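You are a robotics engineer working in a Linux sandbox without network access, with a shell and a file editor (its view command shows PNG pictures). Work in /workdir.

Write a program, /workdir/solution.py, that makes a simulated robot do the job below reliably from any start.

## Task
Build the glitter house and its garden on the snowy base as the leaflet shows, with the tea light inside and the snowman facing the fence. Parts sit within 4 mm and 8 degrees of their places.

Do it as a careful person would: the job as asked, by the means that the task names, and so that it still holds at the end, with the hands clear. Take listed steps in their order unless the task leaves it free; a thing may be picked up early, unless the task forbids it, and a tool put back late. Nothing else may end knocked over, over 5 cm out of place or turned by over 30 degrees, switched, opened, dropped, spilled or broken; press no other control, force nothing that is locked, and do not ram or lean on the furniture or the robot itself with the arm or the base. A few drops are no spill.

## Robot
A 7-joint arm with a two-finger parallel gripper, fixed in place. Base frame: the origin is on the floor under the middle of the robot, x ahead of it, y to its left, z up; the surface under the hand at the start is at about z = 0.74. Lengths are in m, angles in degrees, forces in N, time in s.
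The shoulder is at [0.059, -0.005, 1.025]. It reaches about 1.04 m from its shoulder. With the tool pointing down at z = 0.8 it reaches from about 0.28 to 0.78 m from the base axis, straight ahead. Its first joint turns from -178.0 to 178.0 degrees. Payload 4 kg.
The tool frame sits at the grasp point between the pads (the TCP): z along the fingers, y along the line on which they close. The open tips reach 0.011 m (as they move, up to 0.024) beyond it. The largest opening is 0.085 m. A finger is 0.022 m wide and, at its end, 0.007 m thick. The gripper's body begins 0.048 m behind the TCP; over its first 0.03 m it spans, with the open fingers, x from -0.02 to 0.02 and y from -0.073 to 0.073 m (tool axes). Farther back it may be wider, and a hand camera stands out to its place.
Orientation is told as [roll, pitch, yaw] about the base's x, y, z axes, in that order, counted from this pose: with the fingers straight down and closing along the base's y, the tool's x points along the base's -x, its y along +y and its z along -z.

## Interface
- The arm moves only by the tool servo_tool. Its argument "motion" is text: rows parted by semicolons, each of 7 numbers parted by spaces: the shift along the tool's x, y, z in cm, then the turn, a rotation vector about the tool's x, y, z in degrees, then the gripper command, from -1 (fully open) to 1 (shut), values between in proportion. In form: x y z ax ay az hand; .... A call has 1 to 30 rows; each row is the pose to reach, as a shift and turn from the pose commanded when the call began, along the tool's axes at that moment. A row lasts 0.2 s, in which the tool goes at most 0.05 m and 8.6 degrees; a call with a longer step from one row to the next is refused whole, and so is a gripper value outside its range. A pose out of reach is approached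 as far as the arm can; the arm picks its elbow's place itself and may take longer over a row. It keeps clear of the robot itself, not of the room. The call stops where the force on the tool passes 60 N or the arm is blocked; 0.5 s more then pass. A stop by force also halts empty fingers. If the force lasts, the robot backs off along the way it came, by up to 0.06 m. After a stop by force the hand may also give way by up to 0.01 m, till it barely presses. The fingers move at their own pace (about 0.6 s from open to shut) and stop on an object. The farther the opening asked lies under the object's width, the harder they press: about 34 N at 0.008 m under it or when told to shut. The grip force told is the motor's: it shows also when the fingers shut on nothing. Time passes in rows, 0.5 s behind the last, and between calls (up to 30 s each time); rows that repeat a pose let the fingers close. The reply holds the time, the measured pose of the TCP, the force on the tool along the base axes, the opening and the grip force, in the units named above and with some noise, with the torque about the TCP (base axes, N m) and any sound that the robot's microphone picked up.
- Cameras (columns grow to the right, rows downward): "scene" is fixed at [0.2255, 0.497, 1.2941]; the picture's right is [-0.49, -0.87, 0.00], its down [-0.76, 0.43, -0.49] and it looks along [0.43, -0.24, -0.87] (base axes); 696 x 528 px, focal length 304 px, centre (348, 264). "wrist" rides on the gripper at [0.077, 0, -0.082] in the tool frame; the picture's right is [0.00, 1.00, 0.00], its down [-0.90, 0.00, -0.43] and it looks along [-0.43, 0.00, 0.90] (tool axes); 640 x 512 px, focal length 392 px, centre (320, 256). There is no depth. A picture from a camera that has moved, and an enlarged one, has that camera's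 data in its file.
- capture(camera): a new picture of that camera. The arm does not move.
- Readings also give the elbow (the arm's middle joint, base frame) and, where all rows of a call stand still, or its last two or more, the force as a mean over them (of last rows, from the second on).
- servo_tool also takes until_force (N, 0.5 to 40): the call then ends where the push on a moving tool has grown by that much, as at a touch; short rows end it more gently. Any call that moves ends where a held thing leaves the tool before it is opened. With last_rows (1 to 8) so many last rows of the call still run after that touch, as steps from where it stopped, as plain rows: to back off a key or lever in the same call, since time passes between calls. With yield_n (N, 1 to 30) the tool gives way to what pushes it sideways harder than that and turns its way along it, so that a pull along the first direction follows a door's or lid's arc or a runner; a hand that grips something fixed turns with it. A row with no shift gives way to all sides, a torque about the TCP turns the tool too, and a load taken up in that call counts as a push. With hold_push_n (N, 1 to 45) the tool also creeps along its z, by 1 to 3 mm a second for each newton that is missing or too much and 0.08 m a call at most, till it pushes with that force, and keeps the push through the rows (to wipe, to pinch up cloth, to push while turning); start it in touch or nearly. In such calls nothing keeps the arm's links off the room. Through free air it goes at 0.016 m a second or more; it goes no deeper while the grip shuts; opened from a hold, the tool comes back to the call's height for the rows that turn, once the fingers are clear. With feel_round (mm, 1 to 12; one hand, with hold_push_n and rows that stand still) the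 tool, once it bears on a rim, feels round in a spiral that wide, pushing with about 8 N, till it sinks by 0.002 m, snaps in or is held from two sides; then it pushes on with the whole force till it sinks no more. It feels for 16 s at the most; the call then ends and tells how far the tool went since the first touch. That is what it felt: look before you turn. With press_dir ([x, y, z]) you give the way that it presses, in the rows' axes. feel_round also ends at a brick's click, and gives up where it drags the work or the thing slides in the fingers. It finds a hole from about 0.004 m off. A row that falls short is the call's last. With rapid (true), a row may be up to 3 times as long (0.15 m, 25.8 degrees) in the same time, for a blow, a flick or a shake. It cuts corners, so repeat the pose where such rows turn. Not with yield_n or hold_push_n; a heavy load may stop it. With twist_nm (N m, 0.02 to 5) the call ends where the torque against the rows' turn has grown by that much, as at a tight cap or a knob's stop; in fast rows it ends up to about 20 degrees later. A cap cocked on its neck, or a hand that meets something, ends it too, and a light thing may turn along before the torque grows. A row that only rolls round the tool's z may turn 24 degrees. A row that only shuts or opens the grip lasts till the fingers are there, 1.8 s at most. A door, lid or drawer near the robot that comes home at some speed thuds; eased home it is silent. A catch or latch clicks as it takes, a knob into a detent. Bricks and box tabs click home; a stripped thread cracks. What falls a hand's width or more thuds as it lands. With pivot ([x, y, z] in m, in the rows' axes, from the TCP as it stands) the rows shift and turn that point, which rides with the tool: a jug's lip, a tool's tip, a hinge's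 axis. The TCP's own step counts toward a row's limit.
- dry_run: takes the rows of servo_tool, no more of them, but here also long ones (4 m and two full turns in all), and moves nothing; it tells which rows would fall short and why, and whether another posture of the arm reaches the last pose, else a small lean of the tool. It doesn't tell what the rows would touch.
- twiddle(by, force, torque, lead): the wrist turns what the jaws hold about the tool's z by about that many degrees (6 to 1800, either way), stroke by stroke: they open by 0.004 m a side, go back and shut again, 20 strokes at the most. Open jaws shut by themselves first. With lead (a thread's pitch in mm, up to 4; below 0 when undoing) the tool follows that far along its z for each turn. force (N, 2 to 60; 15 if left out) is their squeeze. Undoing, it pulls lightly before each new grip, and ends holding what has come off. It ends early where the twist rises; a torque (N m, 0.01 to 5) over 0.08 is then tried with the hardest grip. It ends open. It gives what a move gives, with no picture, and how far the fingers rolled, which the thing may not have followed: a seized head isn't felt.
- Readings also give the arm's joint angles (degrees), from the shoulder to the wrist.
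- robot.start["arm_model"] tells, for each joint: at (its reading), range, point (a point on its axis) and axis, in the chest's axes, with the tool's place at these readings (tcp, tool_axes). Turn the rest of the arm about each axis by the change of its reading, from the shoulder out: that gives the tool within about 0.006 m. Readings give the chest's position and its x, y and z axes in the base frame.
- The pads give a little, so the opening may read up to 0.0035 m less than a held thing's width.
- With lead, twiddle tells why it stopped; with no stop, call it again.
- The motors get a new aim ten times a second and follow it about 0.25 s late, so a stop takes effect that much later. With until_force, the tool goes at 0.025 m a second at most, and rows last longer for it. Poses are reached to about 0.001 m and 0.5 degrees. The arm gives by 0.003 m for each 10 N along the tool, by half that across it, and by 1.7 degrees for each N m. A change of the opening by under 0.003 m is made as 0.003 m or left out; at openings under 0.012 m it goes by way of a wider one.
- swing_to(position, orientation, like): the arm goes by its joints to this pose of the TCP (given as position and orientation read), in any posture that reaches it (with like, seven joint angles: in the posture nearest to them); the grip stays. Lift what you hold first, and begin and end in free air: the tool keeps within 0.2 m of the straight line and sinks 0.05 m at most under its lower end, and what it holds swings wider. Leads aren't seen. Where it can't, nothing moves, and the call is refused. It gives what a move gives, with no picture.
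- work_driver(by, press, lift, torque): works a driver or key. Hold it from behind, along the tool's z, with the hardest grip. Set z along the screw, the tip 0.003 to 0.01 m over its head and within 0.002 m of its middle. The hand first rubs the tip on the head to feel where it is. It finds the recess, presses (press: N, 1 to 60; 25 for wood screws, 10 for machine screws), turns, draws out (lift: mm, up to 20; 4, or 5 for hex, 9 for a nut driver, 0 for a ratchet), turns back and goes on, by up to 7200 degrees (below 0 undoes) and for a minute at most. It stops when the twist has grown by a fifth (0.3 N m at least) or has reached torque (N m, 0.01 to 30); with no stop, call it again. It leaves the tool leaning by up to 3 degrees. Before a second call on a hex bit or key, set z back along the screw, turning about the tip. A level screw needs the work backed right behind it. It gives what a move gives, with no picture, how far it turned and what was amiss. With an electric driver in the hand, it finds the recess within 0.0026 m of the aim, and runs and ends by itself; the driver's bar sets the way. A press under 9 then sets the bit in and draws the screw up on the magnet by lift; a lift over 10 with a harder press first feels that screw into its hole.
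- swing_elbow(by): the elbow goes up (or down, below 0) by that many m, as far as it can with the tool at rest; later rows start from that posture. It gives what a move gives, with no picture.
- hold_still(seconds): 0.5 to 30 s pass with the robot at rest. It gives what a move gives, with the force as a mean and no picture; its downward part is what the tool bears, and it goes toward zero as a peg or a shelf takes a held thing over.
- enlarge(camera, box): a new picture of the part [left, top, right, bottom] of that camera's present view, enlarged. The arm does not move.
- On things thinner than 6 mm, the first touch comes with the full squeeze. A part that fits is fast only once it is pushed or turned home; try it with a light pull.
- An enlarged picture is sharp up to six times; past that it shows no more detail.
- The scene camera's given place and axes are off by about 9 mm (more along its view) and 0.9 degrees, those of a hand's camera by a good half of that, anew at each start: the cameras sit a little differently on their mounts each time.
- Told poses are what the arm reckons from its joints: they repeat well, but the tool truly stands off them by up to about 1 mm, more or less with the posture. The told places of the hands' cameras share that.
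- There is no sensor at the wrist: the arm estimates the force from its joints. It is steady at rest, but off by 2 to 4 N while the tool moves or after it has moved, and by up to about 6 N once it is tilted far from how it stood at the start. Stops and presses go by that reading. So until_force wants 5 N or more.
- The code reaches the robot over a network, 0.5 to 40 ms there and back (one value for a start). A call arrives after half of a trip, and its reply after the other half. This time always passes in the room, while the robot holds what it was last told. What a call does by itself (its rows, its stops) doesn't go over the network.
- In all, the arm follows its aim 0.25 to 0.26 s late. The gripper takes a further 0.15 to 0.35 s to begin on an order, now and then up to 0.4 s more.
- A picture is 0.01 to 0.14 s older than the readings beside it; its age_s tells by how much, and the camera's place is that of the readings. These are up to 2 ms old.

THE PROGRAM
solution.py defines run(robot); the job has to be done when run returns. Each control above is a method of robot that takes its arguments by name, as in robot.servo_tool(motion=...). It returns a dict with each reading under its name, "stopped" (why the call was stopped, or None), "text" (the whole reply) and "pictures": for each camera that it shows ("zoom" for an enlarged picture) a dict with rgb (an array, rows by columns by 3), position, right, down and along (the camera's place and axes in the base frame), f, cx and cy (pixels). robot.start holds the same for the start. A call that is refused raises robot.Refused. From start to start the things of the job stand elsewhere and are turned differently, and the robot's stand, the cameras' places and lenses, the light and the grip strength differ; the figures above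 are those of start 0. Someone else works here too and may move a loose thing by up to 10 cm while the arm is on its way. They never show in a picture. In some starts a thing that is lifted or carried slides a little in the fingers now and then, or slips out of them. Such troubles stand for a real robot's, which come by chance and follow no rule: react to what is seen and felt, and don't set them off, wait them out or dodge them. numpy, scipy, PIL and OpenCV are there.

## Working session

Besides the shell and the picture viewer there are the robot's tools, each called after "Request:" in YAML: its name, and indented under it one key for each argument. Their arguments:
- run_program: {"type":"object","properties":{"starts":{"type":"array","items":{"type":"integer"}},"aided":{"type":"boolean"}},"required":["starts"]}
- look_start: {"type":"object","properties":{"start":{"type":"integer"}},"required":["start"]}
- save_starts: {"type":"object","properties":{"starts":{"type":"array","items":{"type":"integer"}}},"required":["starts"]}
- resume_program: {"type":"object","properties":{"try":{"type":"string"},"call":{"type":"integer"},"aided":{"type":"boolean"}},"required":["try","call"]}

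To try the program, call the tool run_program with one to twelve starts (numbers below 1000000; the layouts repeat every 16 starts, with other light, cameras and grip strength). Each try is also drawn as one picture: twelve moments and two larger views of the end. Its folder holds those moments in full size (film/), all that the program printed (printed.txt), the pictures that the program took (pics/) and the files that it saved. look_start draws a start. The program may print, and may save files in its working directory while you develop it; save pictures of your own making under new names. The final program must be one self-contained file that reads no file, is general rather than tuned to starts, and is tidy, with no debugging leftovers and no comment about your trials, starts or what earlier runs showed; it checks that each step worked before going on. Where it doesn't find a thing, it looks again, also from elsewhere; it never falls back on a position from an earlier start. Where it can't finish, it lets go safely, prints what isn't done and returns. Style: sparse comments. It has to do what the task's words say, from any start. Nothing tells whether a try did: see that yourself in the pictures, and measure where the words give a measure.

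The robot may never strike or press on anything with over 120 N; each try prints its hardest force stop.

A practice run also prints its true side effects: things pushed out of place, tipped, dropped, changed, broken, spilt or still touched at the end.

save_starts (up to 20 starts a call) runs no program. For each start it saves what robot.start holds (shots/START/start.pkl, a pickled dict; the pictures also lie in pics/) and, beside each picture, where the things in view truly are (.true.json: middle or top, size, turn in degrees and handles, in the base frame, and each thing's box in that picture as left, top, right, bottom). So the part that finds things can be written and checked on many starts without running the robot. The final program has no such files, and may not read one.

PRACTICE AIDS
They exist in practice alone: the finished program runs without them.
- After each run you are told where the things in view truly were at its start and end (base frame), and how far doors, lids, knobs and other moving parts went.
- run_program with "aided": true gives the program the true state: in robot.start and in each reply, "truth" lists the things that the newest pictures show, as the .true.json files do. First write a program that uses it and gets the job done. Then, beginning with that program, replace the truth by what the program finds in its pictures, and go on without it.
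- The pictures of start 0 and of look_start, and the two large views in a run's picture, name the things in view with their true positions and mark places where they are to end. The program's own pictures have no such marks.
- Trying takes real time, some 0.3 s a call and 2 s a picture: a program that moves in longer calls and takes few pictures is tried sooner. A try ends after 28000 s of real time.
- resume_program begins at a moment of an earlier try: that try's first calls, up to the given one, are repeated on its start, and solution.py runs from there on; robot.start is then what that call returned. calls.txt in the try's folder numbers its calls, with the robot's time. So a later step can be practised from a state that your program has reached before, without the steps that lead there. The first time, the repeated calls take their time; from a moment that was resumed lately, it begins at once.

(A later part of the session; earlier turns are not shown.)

```bash
cd /workdir; ls; ls dev | head -100; wc -l src/*
```

```text
__pycache__
build
dev
pics
runs
shots
solution.py
src
start0
brief.sh
build.sh
c1.py
cal10.pkl
cal3.pkl
cal5.pkl
cal9.pkl
calib.py
calls.py
col.pkl
d1.py
dg.py
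drop_a.py
drop_b.py
e1.py
e10.py
e2.py
e3.py
e4.py
e5.py
e6.py
e7.py
e8.py
e9.py
ed.py
f1.py
h1.py
h2.py
h3.py
h4.py
h6.npy
head.py
hook.py
i1.py
i2.py
ins.py
lf.py
lf2.py
lf3.py
lg.py
ml.py
mont.py
mv.py
p1.py
p2.py
p3.py
p4.py
r1.py
rl.py
s1.py
s2.py
s3.py
s4.py
show.sh
sl.py
src_b
src_c
src_old
t1.py
t2.py
t3.py
util.py
v1.py
v2.py
v3.py
v4.py
v5.py
v6.py
v7.py
v8.py
v9.py
   419 src/a_kit.py
   220 src/b_arm.py
   181 src/c_eyes.py
   244 src/d_match.py
   283 src/e_bench.py
   149 src/f_plan.py
   535 src/g_job.py
  2031 total
```

```bash
cd /workdir; cat src/a_kit.py src/b_arm.py
```

```text
"""Builds the glitter house and its garden on the snowy base, in the leaflet's order.

The hand camera is calibrated on the base. Parts are found by matching small solid models
to its pictures, gripped where the hand has room and reach, measured again in the fingers,
set into their sockets by feel, and checked. What has moved, tipped or dropped is looked
for again and stood up.
"""
from collections import Counter, defaultdict
from contextlib import suppress
from functools import cache, cached_property

import cv2
import numpy as np
from scipy import ndimage
from scipy.spatial import ConvexHull
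from scipy.spatial.transform import Rotation

MM = 0.001
X, Y, Z = np.eye(3)
UPRIGHT = [np.eye(3)]
TABLE_GUESS = 0.74
BOARD = 18 * MM  # height of the base and of the rack
DEPTH = 11 * MM  # of sockets and slots


class Setback(Exception):
    """A step did not work out; it may be tried afresh."""


# ---------------------------------------------------------------- poses

def turn(axis, degrees):
    return cv2.Rodrigues(np.radians(np.multiply(axis, degrees), dtype=float))[0]


def rotvec(rot):
    return Rotation.from_matrix(rot).as_rotvec(degrees=True)


def pose(place=(0, 0, 0), rot=np.eye(3)):
    out = np.eye(4)
    out[:3, :3], out[:3, 3] = rot, place
    return out


def spin(degrees, place=(0, 0, 0)):
    return pose(place, turn(Z, degrees))


def shifted(frame, by):
    return pose(frame[:3, 3] + by, frame[:3, :3])


def inverse(frame):
    return pose(-frame[:3, 3] @ frame[:3, :3], frame[:3, :3].T)


def apply(frame, points):
    return points @ frame[:3, :3].T + frame[:3, 3]


def norm(vectors):
    return np.sqrt(np.square(vectors).sum(-1))


def unit(vectors):
    return vectors / (norm(vectors)[..., None] + 1e-12)


def angle(a, b):
    return np.degrees(np.arccos(np.clip(unit(a) @ unit(b), -1, 1)))


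def wrap(degrees):
    return (degrees + 180) % 360 - 180


def yaw_of(frame):
    return np.degrees(np.arctan2(frame[1, 0], frame[0, 0]))


def gap(a, b):
    """Distance and angle between two poses."""
    return norm(a[:3, 3] - b[:3, 3]), norm(rotvec(a[:3, :3].T @ b[:3, :3]))


def grid(centre, half, step):
    ticks = np.arange(-half, half + step / 2, step)
    return np.stack(np.meshgrid(centre[0] + ticks, centre[1] + ticks), -1).reshape(-1, 2)


# ---------------------------------------------------------------- the kit, in mm

class Piece:
    """A convex solid of one colour."""

    def __init__(self, colour, corners):
        self.colour = colour
        self.corners = np.array(corners, float) * MM
        self.hull = ConvexHull(self.corners)
        self.planes = np.unique(self.hull.equations.round(6), axis=0)
        self.centre = self.corners.mean(0)
        self.radius = norm(self.corners - self.centre).max()

    def skin(self, spacing):
        """Evenly spread surface points and their normals."""
        a, b, c = self.corners[self.hull.simplices].transpose(1, 0, 2)
        area = np.cumsum(norm(np.cross(b - a, c - a))) / 2
        k = np.arange(max(int(area[-1] / spacing ** 2), 1)) + 0.5
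        face = np.searchsorted(area, k / len(k) * area[-1])
        u, v = np.sqrt(k * 0.754878 % 1)[:, None], (k * 0.56984 % 1)[:, None]
        points = a[face] * (1 - u) + b[face] * u * (1 - v) + c[face] * u * v
        return points, self.hull.equations[face, :3]

    def contains(self, points):
        return (points @ self.planes[:, :3].T + self.planes[:, 3]).max(1) < 0.02 * MM


def box(colour, xs, ys, zs):
    return Piece(colour, [(x, y, z) for x in xs for y in ys for z in zs])


def slab(colour, outline, ys):
    return Piece(colour, [(x, y, z) for x, z in outline for y in ys])


def circle(radius, count=24, at=(0, 0)):
    a = np.arange(count) * 2 * np.pi / count
    return np.c_[at[0] + radius * np.cos(a), at[1] + radius * np.sin(a)]


def lathe(colour, *rings):
    return Piece(colour, [(x, y, z) for radius, z in rings for x, y in circle(radius)])


def ball(colour, radius, z):
    return lathe(colour, *[(radius * np.cos(a), z + radius * np.sin(a)) for a in np.linspace(-1.4, 1.4, 11)])


def board(colour, half_x, half_y, rounding):
    rim = [(x + np.sign(x) * (half_x - rounding), y + np.sign(y) * (half_y - rounding))
           for x, y in circle(rounding, 24) @ turn(Z, 7.5)[:2, :2]]
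    return Piece(colour, [(x, y, z) for x, y in rim for z in (0, BOARD / MM)])


def inward(axis, tilt):
    """The way that the fingers come in, tilted about their closing axis from straight above."""
    return turn(axis, tilt) @ unit(axis * axis[2] - Z + 1e-6 * X)


class Grip:
    """The fingers close along `axis` on `centre`, with their tips `beyond` mm past it (the first is best).

    Costly grips are for parts that have fallen.
    """

    def __init__(self, centre, axis, width, beyond, cost=0.0, tilts=range(-180, 180, 10)):
        self.centre, self.axis = np.multiply(centre, MM), np.array(axis, float)
        self.width, self.beyond, self.cost, self.tilts = width * MM, np.multiply(beyond, MM), cost, tilts


def by_end(z, width, beyond, axes=(Y,)):
    """Grips from the side, for a lying part."""
    return [Grip((0, 0, z), axis, width, beyond, 6, [*range(-140, -39, 20), *range(40, 141, 20)]) for axis in axes]


class Shape:
    """A kind of thing. It looks the same in `folds` turns about its z (24 stands for round)."""

    def __init__(self, pieces, folds=1, grips=(), soft=False, panel=False, spacing=2.5):
        self.pieces, self.folds, self.grips, self.soft, self.panel = pieces, folds, grips, soft, panel
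        self.corners = np.vstack([p.corners for p in pieces])
        self.height = self.corners[:, 2].max()
        self.middle = (self.corners.min(0) + self.corners.max(0)) / 2
        self.radius = norm(self.corners - self.middle).max()
        self.spacing = spacing * MM
        points, normals, colours = [], [], []
        for piece in pieces:
            p, n = piece.skin(self.spacing)
            bare = ~np.any([other.contains(p + 0.05 * MM * n) for other in pieces], axis=0)
            points.append(p[bare]), normals.append(n[bare]), colours.extend([piece.colour] * bare.sum())
        self.skin, self.normals, self.colours = np.vstack(points), np.vstack(normals), np.array(colours)
        self.cloud = np.vstack([self.skin] + [p.corners[::1 + len(p.corners) // 50] for p in pieces])

    def twins(self, frame):
        return [frame @ spin(360 * k / self.folds) for k in range(self.folds)]

    @cache
    def rests(self):
        """The turns that bring it from upright to the other ways in which it can lie."""
        centre = np.average([p.centre for p in self.pieces], axis=0, weights=[p.hull.volume for p in self.pieces])
        downs = [-Z]
        for down in np.unique(ConvexHull(self.corners).equations[:, :3].round(4), axis=0):
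            side = unit(np.cross(down, (1, 2, 3)))
            rocked = down + circle(0.15, 12) @ [side, np.cross(down, side)]
            heights = ((self.corners - centre) @ unit(np.vstack([down, rocked])).T).max(0)
            twins = np.array([twin[:3, :3] @ down for twin in self.twins(np.eye(4))])
            steady = heights[0] < (5 * MM if self.panel else heights.min() + 0.1 * MM)
            if steady and (twins @ np.transpose(downs)).max() < 0.85:
                downs.append(down)
        return [turn(unit(np.cross(down, -Z) + 1e-6 * X), angle(down, -Z)) for down in downs[1:]]


def tree(colour, radius, height, grip_z, width):
    radii, zs = np.linspace(radius, 3, 6), np.linspace(14, height, 6)
    tiers = [lathe(colour, (radii[k], zs[k]), (radii[k + 1] - 1.2, zs[k + 1])) for k in range(4)]
    top = lathe(colour, (radii[4], zs[4]), (1.3, height - 1.2), (0.2, height))
    grips, edge, taper = by_end(2, 17.5, [4]), np.linspace(0, 11, 12), radius / (height - 14)
    for up, cost, tilts in ((0, 0, range(0, 91, 10)), (12, 5, range(0, 131, 20)), (24, 7, range(0, 131, 20))):
        for tilt in tilts:  # tilted pads meet the cone where it is wider
            down, aside = edge * np.sin(np.radians(tilt)), edge * np.cos(np.radians(tilt))
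            met = 2 * np.sqrt(((width / 2 + taper * (down - up)) ** 2 - aside ** 2).max())
            if met > 10:
                grips.append(Grip((0, 0, grip_z + up), Y, met, [0], cost, {tilt, -tilt}))
    return Shape([lathe('trunk', (9, 0), (9, 14)), *tiers, top], 24, grips, soft=True)


def panel(colour, pieces, folds, grips, spans):
    """A flat part with a tab. It is held by its faces, or else by its edges across one of the spans.

    When it lies flat, the pads' lowest corners reach down to its underside.
    """
    for count, (x, z, axis, width) in enumerate(spans + [(0, -1, X, 30)]):
        for tilt in range(-180, 180, 20 if count else 10):
            ahead, cost = inward(axis, tilt), 6 if count else 4
            if abs(ahead[1]) < 0.4:
                grips.append(Grip((x, 0, z), axis, width, [5], cost, [tilt]))
            if abs(ahead[1]) > 0.3:
                down = np.sign(ahead[1]) * Y
                corner = 11 * unit((down - ahead * (ahead @ down)).round(4))
                grips.append(Grip((x, 0, z) + 1.5 * down - corner, axis, width, [0], cost + 0.5, [tilt]))
    grips += [Grip((x, 0, z), Y, 3, [5], 6, range(-180, 180, 20)) for x, z in ((0, 5), (-18, 20), (18, 20))]
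    return Shape([box(colour, (-15, 15), (-1.5, 1.5), (0, 11))] + pieces, folds, grips, panel=True)


def window(x, z, half_x, half_z):
    return box('yellow', (x - half_x, x + half_x), (-1.7, 1.7), (z - half_z, z + half_z))


def gable(pieces, folds, places):
    face = slab('pink', [(-32, 11), (32, 11), (32, 59), (0, 91), (-32, 59)], (-1.5, 1.5))
    grips = [Grip((s * x, 0, z), Y, 3, [8, 5], x / 20) for x, z in places for s in ((-1, 1) if x else (1,))]
    return panel('pink', [face] + pieces, folds, grips, [(0, z, X, 64) for z in (40, 16, 55)])


def roof():
    pieces = [box('pink', (-8, 8), (-8, 8), (42, 66.5)), box('snow', (-8.3, 8.3), (-8.3, 8.3), (66.5, 68))]
    for s in (-1, 1):
        pieces.append(slab('red', [(0, 42), (0, 45.5), (42 * s, 3.5), (42 * s, 0)], (-39, 39)))
        pieces.append(slab('snow', [(0, 45.5), (0, 46.1), (16 * s, 30.1), (16 * s, 29.5)], (-39, 39)))
    by_chimney = [Grip((0, 0, 59), axis, 16, [10, 6, 2, -2]) for axis in (X, Y)]
    by_slope = [Grip((32 * s, y, 11.7), unit(s * X + Z), 2.5, [5], 4) for s in (-1, 1) for y in (-28, 0, 28)]
    return Shape(pieces, 2, by_chimney + by_slope + [Grip((0, 0, 38), Y, 78, [10, 6], 4)])


def snowman():
    nose = Piece('carrot', [(0, -14.2, 45)] + [(x, -8.3, z) for x, z in circle(1.7, 8, (0, 45))])
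    pieces = [box('grey', (-9, 9), (-9, 9), (0, 13)), ball('snow', 12.2, 24.5), ball('snow', 8.8, 43.5),
              lathe('red', (8, 34.5), (8, 38)), lathe('black', (8.4, 50.5), (8.4, 52)),
              lathe('black', (6, 52), (6, 61)), nose]
    axes = [turn(Z, degrees) @ X for degrees in range(0, 180, 15)]
    by_body = [Grip((0, 0, 24.5), axis, 24.4, [9, 5, 2]) for axis in axes]
    return Shape(pieces, 1, by_body + by_end(2, 18, [4], (X, Y)) + by_end(46, 17.6, [3], axes[::2])
                 + by_end(64, 12, [3], axes[::2]))


def fence():
    pickets = [slab('brown', [(x - 2.7, 11), (x + 2.7, 11), (x + 2.7, 32.5), (x, 36), (x - 2.7, 32.5)], (-1.5, 1.5))
               for x in np.linspace(-21.8, 21.8, 6)]
    rails = [box('brown', (-24, 24), (-1.4, 1.4), zs) for zs in ((11, 16.5), (26, 30))]
    grips = [Grip((x, 0, 28), Y, 3, [11, 8, 5], abs(x) / 20) for x in (0, -8.7, 8.7, -15, 15)]
    return panel('brown', pickets + rails, 2, grips, [(0, 22, X, 49), (0, 18, Z, 36), (-12, 18, Z, 36), (12, 18, Z, 36)])


def leaflet():
    return Shape([Piece('paper', [(x, y + dy, z) for x in (-210, 210) for y, z in ((0, 0), (189, 265))
                                  for dy in (0, 4)])], spacing=9)


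SHAPES = {
    'tea light': Shape([lathe('shade', (18.5, 0), (18.5, 22.4)), lathe('cream', (18.4, 22.4), (18, 23)),
                        lathe('orange', (2, 23), (4, 29), (0.5, 40))], 24,
                       [Grip((0, 0, 19), Y, 37, [6.5, 4, 1, -2]), Grip((0, 0, 12), Y, 37, [6, 3], 2)]),
    'window gable': gable([window(0, 39, 11.3, 11)], 2, [(0, 74), (12, 70), (21, 60)]),
    'door gable': gable([slab('dark green', circle(8.3, 16, (0, 64)), (-3, 3)),
                         slab('dark green', [(-9.5, 11), (9.5, 11), *circle(9.5, 16, (0, 34.5))], (-2, 2))], 1,
                        [(0, 82), (12, 76), (22, 58)]),
    'low wall': panel('pink', [box('pink', (-27.5, 27.5), (-1.5, 1.5), (11, 55)),
                               window(-13, 33.5, 6.8, 8.3), window(13, 33.5, 6.8, 8.3)], 2,
                      [Grip((x, 0, 44), Y, 3, [10, 5, 0, -4], abs(x) / 20) for x in (0, -10, 10, -20, 20)],
                      [(0, z, X, 55) for z in (33, 16, 50)] + [(x, 27.5, Z, 55) for x in (-11, 11)]),
    'roof': roof(),
    'green tree': tree('green', 19, 91, 41, 23.3),
    'gold tree': tree('gold', 16, 74, 35, 20.5),
    'blue tree': tree('blue', 14, 61, 30, 18.7),
    'present': Shape([box('red', (-10, 10), (-10, 10), (0, 28)), box('yellow', (-2, 2), (-10.1, 10.1), (0.2, 28.1)),
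                      box('yellow', (-10.1, 10.1), (-2, 2), (0.2, 28.1))], 4,
                     [Grip((0, 0, z), axis, 20, [7, 4, 1, -2], cost) for axis in (X, Y)
                      for z, cost in ((20, 0), (12, 2))] + [Grip((0, 0, 14), Z, 28, [4, -2], 5)], spacing=2),
    'snowman': snowman(),
    'lamp post': Shape([lathe('wood', (9, 0), (9, 14.5)), lathe('black', (5, 14.5), (3, 20)),
                        lathe('black', (3, 20), (3, 51)), lathe('yellow', (7, 51), (7, 64)),
                        lathe('black', (7.9, 64), (1.5, 70))], 24,
                       [Grip((0, 0, 60), Y, 15.6, [10, 5, 3]), Grip((0, 0, 64), Y, 15.6, [5, 2], 2)]
                       + by_end(6, 18, [4]) + by_end(35, 6, [4]), spacing=2),
    'fence': fence(),
}
RACK = Shape([board('wood', 37.5, 135, 4)], 2, spacing=5)
RACK_SLOTS = [pose((0, y * MM, BOARD - DEPTH)) for y in range(-115, 116, 46)]
RACKED = ['fence', 'fence', 'low wall', 'low wall', 'door gable', 'window gable']
LEAFLET = leaflet()

# The leaflet's steps: part, socket (x, y, turn) on the base, and the side from which to come in.
STEPS = [
    ('tea light', (-25, 28, 0), (0, 0)),
    ('window gable', (-25, 58, 0), (0, 0)),
    ('low wall', (-55.5, 28, 90), (0, -4)),
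    ('low wall', (5.5, 28, 90), (0, -4)),
    ('door gable', (-25, -2, 0), (0, -4)),
    ('roof', (-25, 28, 0), (0, 0)),
    ('blue tree', (-92, 46, 0), (0, 0)),
    ('gold tree', (88, 8, 0), (0, 0)),
    ('green tree', (56, 48, 0), (0, 0)),
    ('present', (86, -50, 0), (0, 0)),
    ('snowman', (40, -18, 0), (0, 0)),
    ('lamp post', (-88, -16, 0), (0, 0)),
    ('fence', (-72, -58, 0), (0, 0)),
    ('fence', (22, -58, 0), (0, 0)),
]
ROOF_SEAT = BOARD + 38 * MM


def seat_of(name, socket):
    x, y, yaw = socket
    return spin(yaw, (x * MM, y * MM, ROOF_SEAT if name == 'roof' else BOARD - DEPTH))


def base_marks():
    """Outlines of the sockets' mouths and of the path."""
    def oblong(half_x, half_y):
        return np.array([(-half_x, -half_y), (half_x, -half_y), (half_x, half_y), (-half_x, half_y)])

    marks = [('path', oblong(9, 33) + (-25, -42))]
    for name, (x, y, yaw), _ in STEPS:
        if SHAPES[name].panel:
            outline = oblong(16.9, 3.15) @ turn(Z, yaw)[:2, :2]
        elif SHAPES[name].folds == 24:
            outline = circle(21 if name == 'tea light' else 11.1, 12) @ turn(Z, 15)[:2, :2]
        elif name != 'roof':
            outline = oblong(11.75, 11.75) if name == 'present' else oblong(10.75, 10.75)
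        else:
            continue
        marks.append(('hole', outline + (x, y)))
    return marks


def base_edges():
    """Points on the borders of the snow, and the way out of the snow at each."""
    rim = np.array([(-112, -76), (-112, 76), (112, 76), (112, -76)])
    points, normals = [], []
    for outline, spare in [(rim, 9)] + [(outline, 1) for _, outline in base_marks()]:
        for a, b in zip(outline, np.roll(outline, -1, 0)):
            along, length = unit(b - a), norm(b - a) - 2 * spare
            count = max(int(length / 3), 1)
            for k in range(count):
                points.append([*(a + along * (spare + length * (k + 0.5) / count)) * MM, BOARD])
                normals.append([-along[1], along[0], 0])
    return np.array(points), np.array(normals)


BASE = Shape([board('snow', 112, 76, 8)] + [Piece(colour, [(x, y, z) for x, y in outline for z in (17, 18.1)])
                                           for colour, outline in base_marks()], spacing=4)
BASE_EDGES = base_edges()


class Thing:
    """A thing on the table; one that has a holder moves with it."""

    def __init__(self, name, shape, local, holder=None):
        self.name, self.shape, self.local, self.holder = name, shape, local, holder

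    @property
    def pose(self):
        return self.local if self.holder is None else self.holder.pose @ self.local

    @property
    def middle(self):
        return apply(self.pose, self.shape.middle)

    def put(self, frame, holder=None):
        self.holder, self.local = holder, frame if holder is None else inverse(holder.pose) @ frame

    @property
    def tilt(self):
        return angle(self.pose[:3, 2], Z)

    @property
    def cloud(self):
        return apply(self.pose, self.shape.cloud)

    def off(self, goal):
        """Distance and angle from a goal, or from the nearest pose that looks the same."""
        distance = norm(self.middle - apply(goal, self.shape.middle))
        if self.shape.folds == 24:
            return distance, angle(self.pose[:3, 2], goal[:3, 2])
        return distance, min(gap(self.pose, twin)[1] for twin in self.shape.twins(goal))

    def at(self, goal):
        """Whether it is at a goal, as nearly as pictures tell; no socket keeps the roof in place."""
        distance, degrees = self.off(goal)
        return distance < (2.5 if self.name == 'roof' else 3.5) * MM and degrees < 7


class Spot(Thing):
    """A place to set a part. It comes down `side` mm off the place until it is just over it."""

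    def __init__(self, local, holder=None, cost=0.0, side=(0, 0)):
        super().__init__('spot', None, local, holder)
        self.cost, self.side = cost, np.r_[side, 0] * MM


# ---------------------------------------------------------------- the arm and its hand

FINGERS_DOWN = np.diag([-1.0, 1.0, -1.0])
WIDEST = 85 * MM
CAMERA_AT = np.array([0.077, 0, -0.082])
CAMERA_ALONG = unit(np.array([-0.43, 0, 0.90]))


def tip_reach(opening):
    """How far the finger tips stand out beyond the TCP."""
    return (np.sqrt(57.15 ** 2 - (opening / MM / 2 - 5.2) ** 2) - 32.8) * MM


def hand_boxes(opening):
    """The +y half of the hand as boxes (centres, half sizes) in the tool frame; the pad is first."""
    y, tip = opening / MM / 2, tip_reach(opening) / MM
    boxes = [((0, y + 3.5, tip - 19), (11, 3.5, 19)), ((0, y + 10, tip - 25), (11, 4, 19)),
             ((0, y + 17, tip - 52), (15, 17, 7)), ((0, 0, -78), (15, 44, 28)), ((0, 0, -200), (38, 38, 96)),
             ((-43, 0, -107), (14, 19, 22)), ((82, 0, -104), (19, 15, 19)), ((40, 0, -160), (41, 46, 24))]
    knuckle = np.array([57 + y / 6, -68 - y * 0.58])
    for start, end, half_x in (((y + 26, tip - 54), knuckle, 14), ((y + 7, tip - 45), (12.7, -81), 19.5)):
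        boxes += [((0, *at), (half_x, 7.5, 7.5)) for at in np.linspace(start, end, 5)[1:]]
    return np.array(boxes, float).transpose(1, 0, 2) * MM


def hand_shape(opening, margin=1.2):
    """The part of the hand that its camera can see."""
    pieces = [box('black', *[(c - h - margin, c + h + margin) for c, h in zip(centre * (1, side, 1), half)])
              for centre, half in zip(*hand_boxes(opening) / MM) if centre[2] > -76 for side in (-1, 1)]
    return Shape(pieces, spacing=1000)


@cache
def hand_cloud(millimetres):
    """Points on the hand's surface at this opening."""
    points = []
    for centre, half in zip(*hand_boxes(millimetres * MM)):
        counts = (2 * half / (3 * MM if centre[2] > -0.03 else 6 * MM)).astype(int) + 2
        cube = np.stack(np.meshgrid(*[np.linspace(-1, 1, n) for n in counts]), -1).reshape(-1, 3)
        points.append(centre + half * cube[abs(cube).max(1) == 1])
    points = np.vstack(points)
    return np.vstack([points[points[:, 1] >= 0] * (1, side, 1) for side in (-1, 1)])


class Hold:
    """One way to hold a shape; `tool` is the tool's pose in the shape's frame."""

    def __init__(self, grip, side, tilt, beyond):
        y, z = grip.axis * side, inward(grip.axis, tilt)
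        self.tool = pose(grip.centre - z * (tip_reach(grip.width) - beyond), np.c_[np.cross(y, z), y, z])
        self.grip, self.opening = grip, min(grip.width + (11 if grip.cost < 5 else 8) * MM, WIDEST)
        self.cost = grip.cost + min((grip.beyond[0] - beyond) / (5 * MM), 2)

    def fits(self, shape):
        """Whether the pads alone touch the shape."""
        points = apply(inverse(self.tool), shape.cloud)
        points[:, 1] = abs(points[:, 1])
        centres, halves = hand_boxes(self.grip.width)
        gaps = (abs(points[:, None] - centres) - halves).max(2).min(0)
        return (shape.soft or gaps[0] > -0.6 * MM) and gaps[1:].min() > 2 * MM

    def room(self, tool):
        """Points on the open hand, and on the finger tips once shut, which may brush the table."""
        y, z = self.grip.width / 2 + 3 * MM, tip_reach(self.grip.width)
        tips = np.array([(x, side * y, z) for x in (-11 * MM, 0, 11 * MM) for side in (-1, 1)])
        return np.vstack([apply(tool, hand_cloud(round(self.opening / MM))), apply(tool, tips) + 1.2 * MM * Z])


@cache
def holds(shape):
    ways = [Hold(grip, side, tilt, beyond) for grip in shape.grips for side in (1, -1)
            for tilt in grip.tilts for beyond in grip.beyond]
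    return [hold for hold in ways if hold.fits(shape)]


def way_out(tool):
    """The steepest way up that runs along the pads."""
    return unit(Z - tool[:3, 1] * tool[2, 1])


def tool_pose(place, yaw, pitch=0.0):
    return pose(place, turn(Z, yaw) @ turn(Y, pitch) @ FINGERS_DOWN)


def view_pose(target, yaw, pitch, distance):
    """The tool pose from which the hand camera looks at `target`."""
    rot = tool_pose(target, yaw, pitch)[:3, :3]
    return pose(target - rot @ (CAMERA_AT + CAMERA_ALONG * distance), rot)


def lean_and_yaw(tool):
    """Splits a tool orientation into a turn about the vertical, followed by a lean."""
    lean = unit(np.cross(-Z, tool[:3, 2])) * angle(-Z, tool[:3, 2])
    return lean, yaw_of(turn(lean, -1) @ tool[:3, :3] @ FINGERS_DOWN)


class Arm:
    def __init__(self, robot):
        self.robot = robot
        model = robot.start['arm_model']
        joints = np.array(model['point'])
        self.shoulder = robot.start['chest position'] + np.r_[joints[0, :2], joints[1, 2]]
        self.upper_arm, self.forearm = norm(joints[3] - joints[1]), norm(joints[5] - joints[3])
        self.hand_length = norm(model['tcp'] - joints[5])
        self.asked = WIDEST
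        self.note(robot.start)

    def note(self, reply):
        self.reply = reply
        rot = Rotation.from_euler('xyz', reply['orientation'], degrees=True).as_matrix()
        self.pose = pose(reply['position'], rot @ FINGERS_DOWN)
        self.opening, self.squeeze = reply['opening'], reply['finger_force']
        return reply

    def bearing(self, place):
        return np.degrees(np.arctan2(place[1] - self.shoulder[1], place[0] - self.shoulder[0]))

    def wrist(self, tool):
        return tool[:3, 3] - self.hand_length * tool[:3, 2]

    def slack(self, tool):
        """How much farther the arm could stretch."""
        return self.upper_arm + self.forearm - norm(self.wrist(tool) - self.shoulder)

    def posture(self, tool):
        """With the elbow up: the forearm's roll, the wrist's bend and the hand's winding (-360 to 0 is allowed)."""
        reach = self.wrist(tool) - self.shoulder
        across, length = unit(np.array([-reach[1], reach[0], 0])), norm(reach)
        cosine = (self.forearm ** 2 + length ** 2 - self.upper_arm ** 2) / (2 * self.forearm * length)
        forearm = turn(across, np.degrees(np.arccos(np.clip(cosine, -1, 1)))) @ reach
        hinge = np.cross(forearm, tool[:3, 2])
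        sign = 1 if hinge @ across > 0 else -1
        winding = np.degrees(np.arctan2(-sign * hinge @ tool[:3, 0], sign * hinge @ tool[:3, 1]))
        return angle(sign * hinge, across), sign * angle(forearm, tool[:3, 2]), winding % 360 - 360

    def winding(self, tool):
        return self.posture(tool)[2]

    def within_reach(self, tool, slack=0.012):
        """The same pose, leaned outward as far as the reach and the wrist's bend demand."""
        axis = turn(Z, self.bearing(tool[:3, 3])) @ -Y
        for degrees in range(0, 60, 2):
            leaned = pose(tool[:3, 3], turn(axis, degrees) @ tool[:3, :3])
            if self.slack(leaned) >= slack and self.posture(leaned)[1] < 110:
                break
        return leaned

    @staticmethod
    def line(start, goal, step, extra_turn=0):
        """Evenly spaced poses from start to goal."""
        (lean0, yaw0), (lean1, yaw1) = lean_and_yaw(start), lean_and_yaw(goal)
        shift, by = goal[:3, 3] - start[:3, 3], wrap(yaw1 - yaw0) + extra_turn
        count = int(max(norm(shift) / step, (abs(by) + norm(lean1 - lean0)) / 7.5)) + 1
        return [pose(start[:3, 3] + shift * s,
                     turn(lean0 + (lean1 - lean0) * s, 1) @ turn(Z, yaw0 + by * s) @ FINGERS_DOWN)
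                for s in np.arange(1, count + 1) / count]

    def line_to(self, goal, step):
        """A line from here that turns the hand round the way that the last joint allows."""
        swing = wrap(self.bearing(self.wrist(goal)) - self.bearing(self.wrist(self.pose)))
        by = wrap(lean_and_yaw(goal)[1] - lean_and_yaw(self.pose)[1]) - swing
        by += wrap(self.winding(goal) - self.winding(self.pose) - by)
        extra = min((0, -360, 360), key=lambda extra: max(abs(self.reply['joint angles'][6] + by + extra), 188))
        return self.line(self.pose, goal, step, extra)

    def rows(self, poses):
        hand = np.clip(1 - 2 * self.asked / WIDEST, -1, 1)
        steps = [inverse(self.pose) @ p for p in poses]
        return '; '.join(' '.join(f'{v:.4f}' for v in (*s[:3, 3] * 100, *rotvec(s[:3, :3]), hand)) for s in steps)

    def follow(self, poses, **options):
        """Goes through the poses; returns why it was stopped, or None."""
        while poses:
            path = self.dense([self.pose] + poses)
            batch, poses = path[:20], path[20:]
            rest = [] if poses or options else [batch[-1]]
            stopped = self.note(self.robot.servo_tool(motion=self.rows(batch + rest), **options))['stopped']
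            if stopped:
                return stopped
        return None

    @staticmethod
    def dense(poses):
        out = []
        for a, b in zip(poses, poses[1:]):
            distance, degrees = gap(a, b)
            count = int(max(distance / 0.048, degrees / 8.4)) + 1
            by = rotvec(a[:3, :3].T @ b[:3, :3])
            out += [pose(a[:3, 3] + (b[:3, 3] - a[:3, 3]) * s, a[:3, :3] @ turn(by, s))
                    for s in np.arange(1, count + 1) / count]
        return out

    def fingers(self, opening):
        self.asked = min(opening, WIDEST)
        self.note(self.robot.servo_tool(motion=self.rows([self.pose] * 4)))

    @property
    def holding(self):
        return self.opening > self.asked + MM

    def raise_elbow(self):
        """Brings the elbow back up if it has wandered to the side."""
        reach = unit(self.wrist(self.pose) - self.shoulder)
        if abs((self.reply['elbow'] - self.shoulder) @ unit(np.cross(reach, Z))) > 0.1:
            self.note(self.robot.swing_elbow(by=0.3))

    @property
    def twisted(self):
        """Whether the wrist has turned over."""
        joints = self.reply['joint angles']
        return abs(joints[4]) > 110

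    def swing(self, goal):
        """Goes to a pose in free air by the joints, into the elbow-up posture."""
        orientation = Rotation.from_matrix(goal[:3, :3] @ FINGERS_DOWN).as_euler('xyz', degrees=True)
        like = [self.bearing(goal[:3, 3]), 30, 0, 80, 0, 70, self.winding(goal) + 180]
        self.note(self.robot.swing_to(position=goal[:3, 3].tolist(), orientation=orientation.tolist(),
                                      like=[float(v) for v in like]))
```

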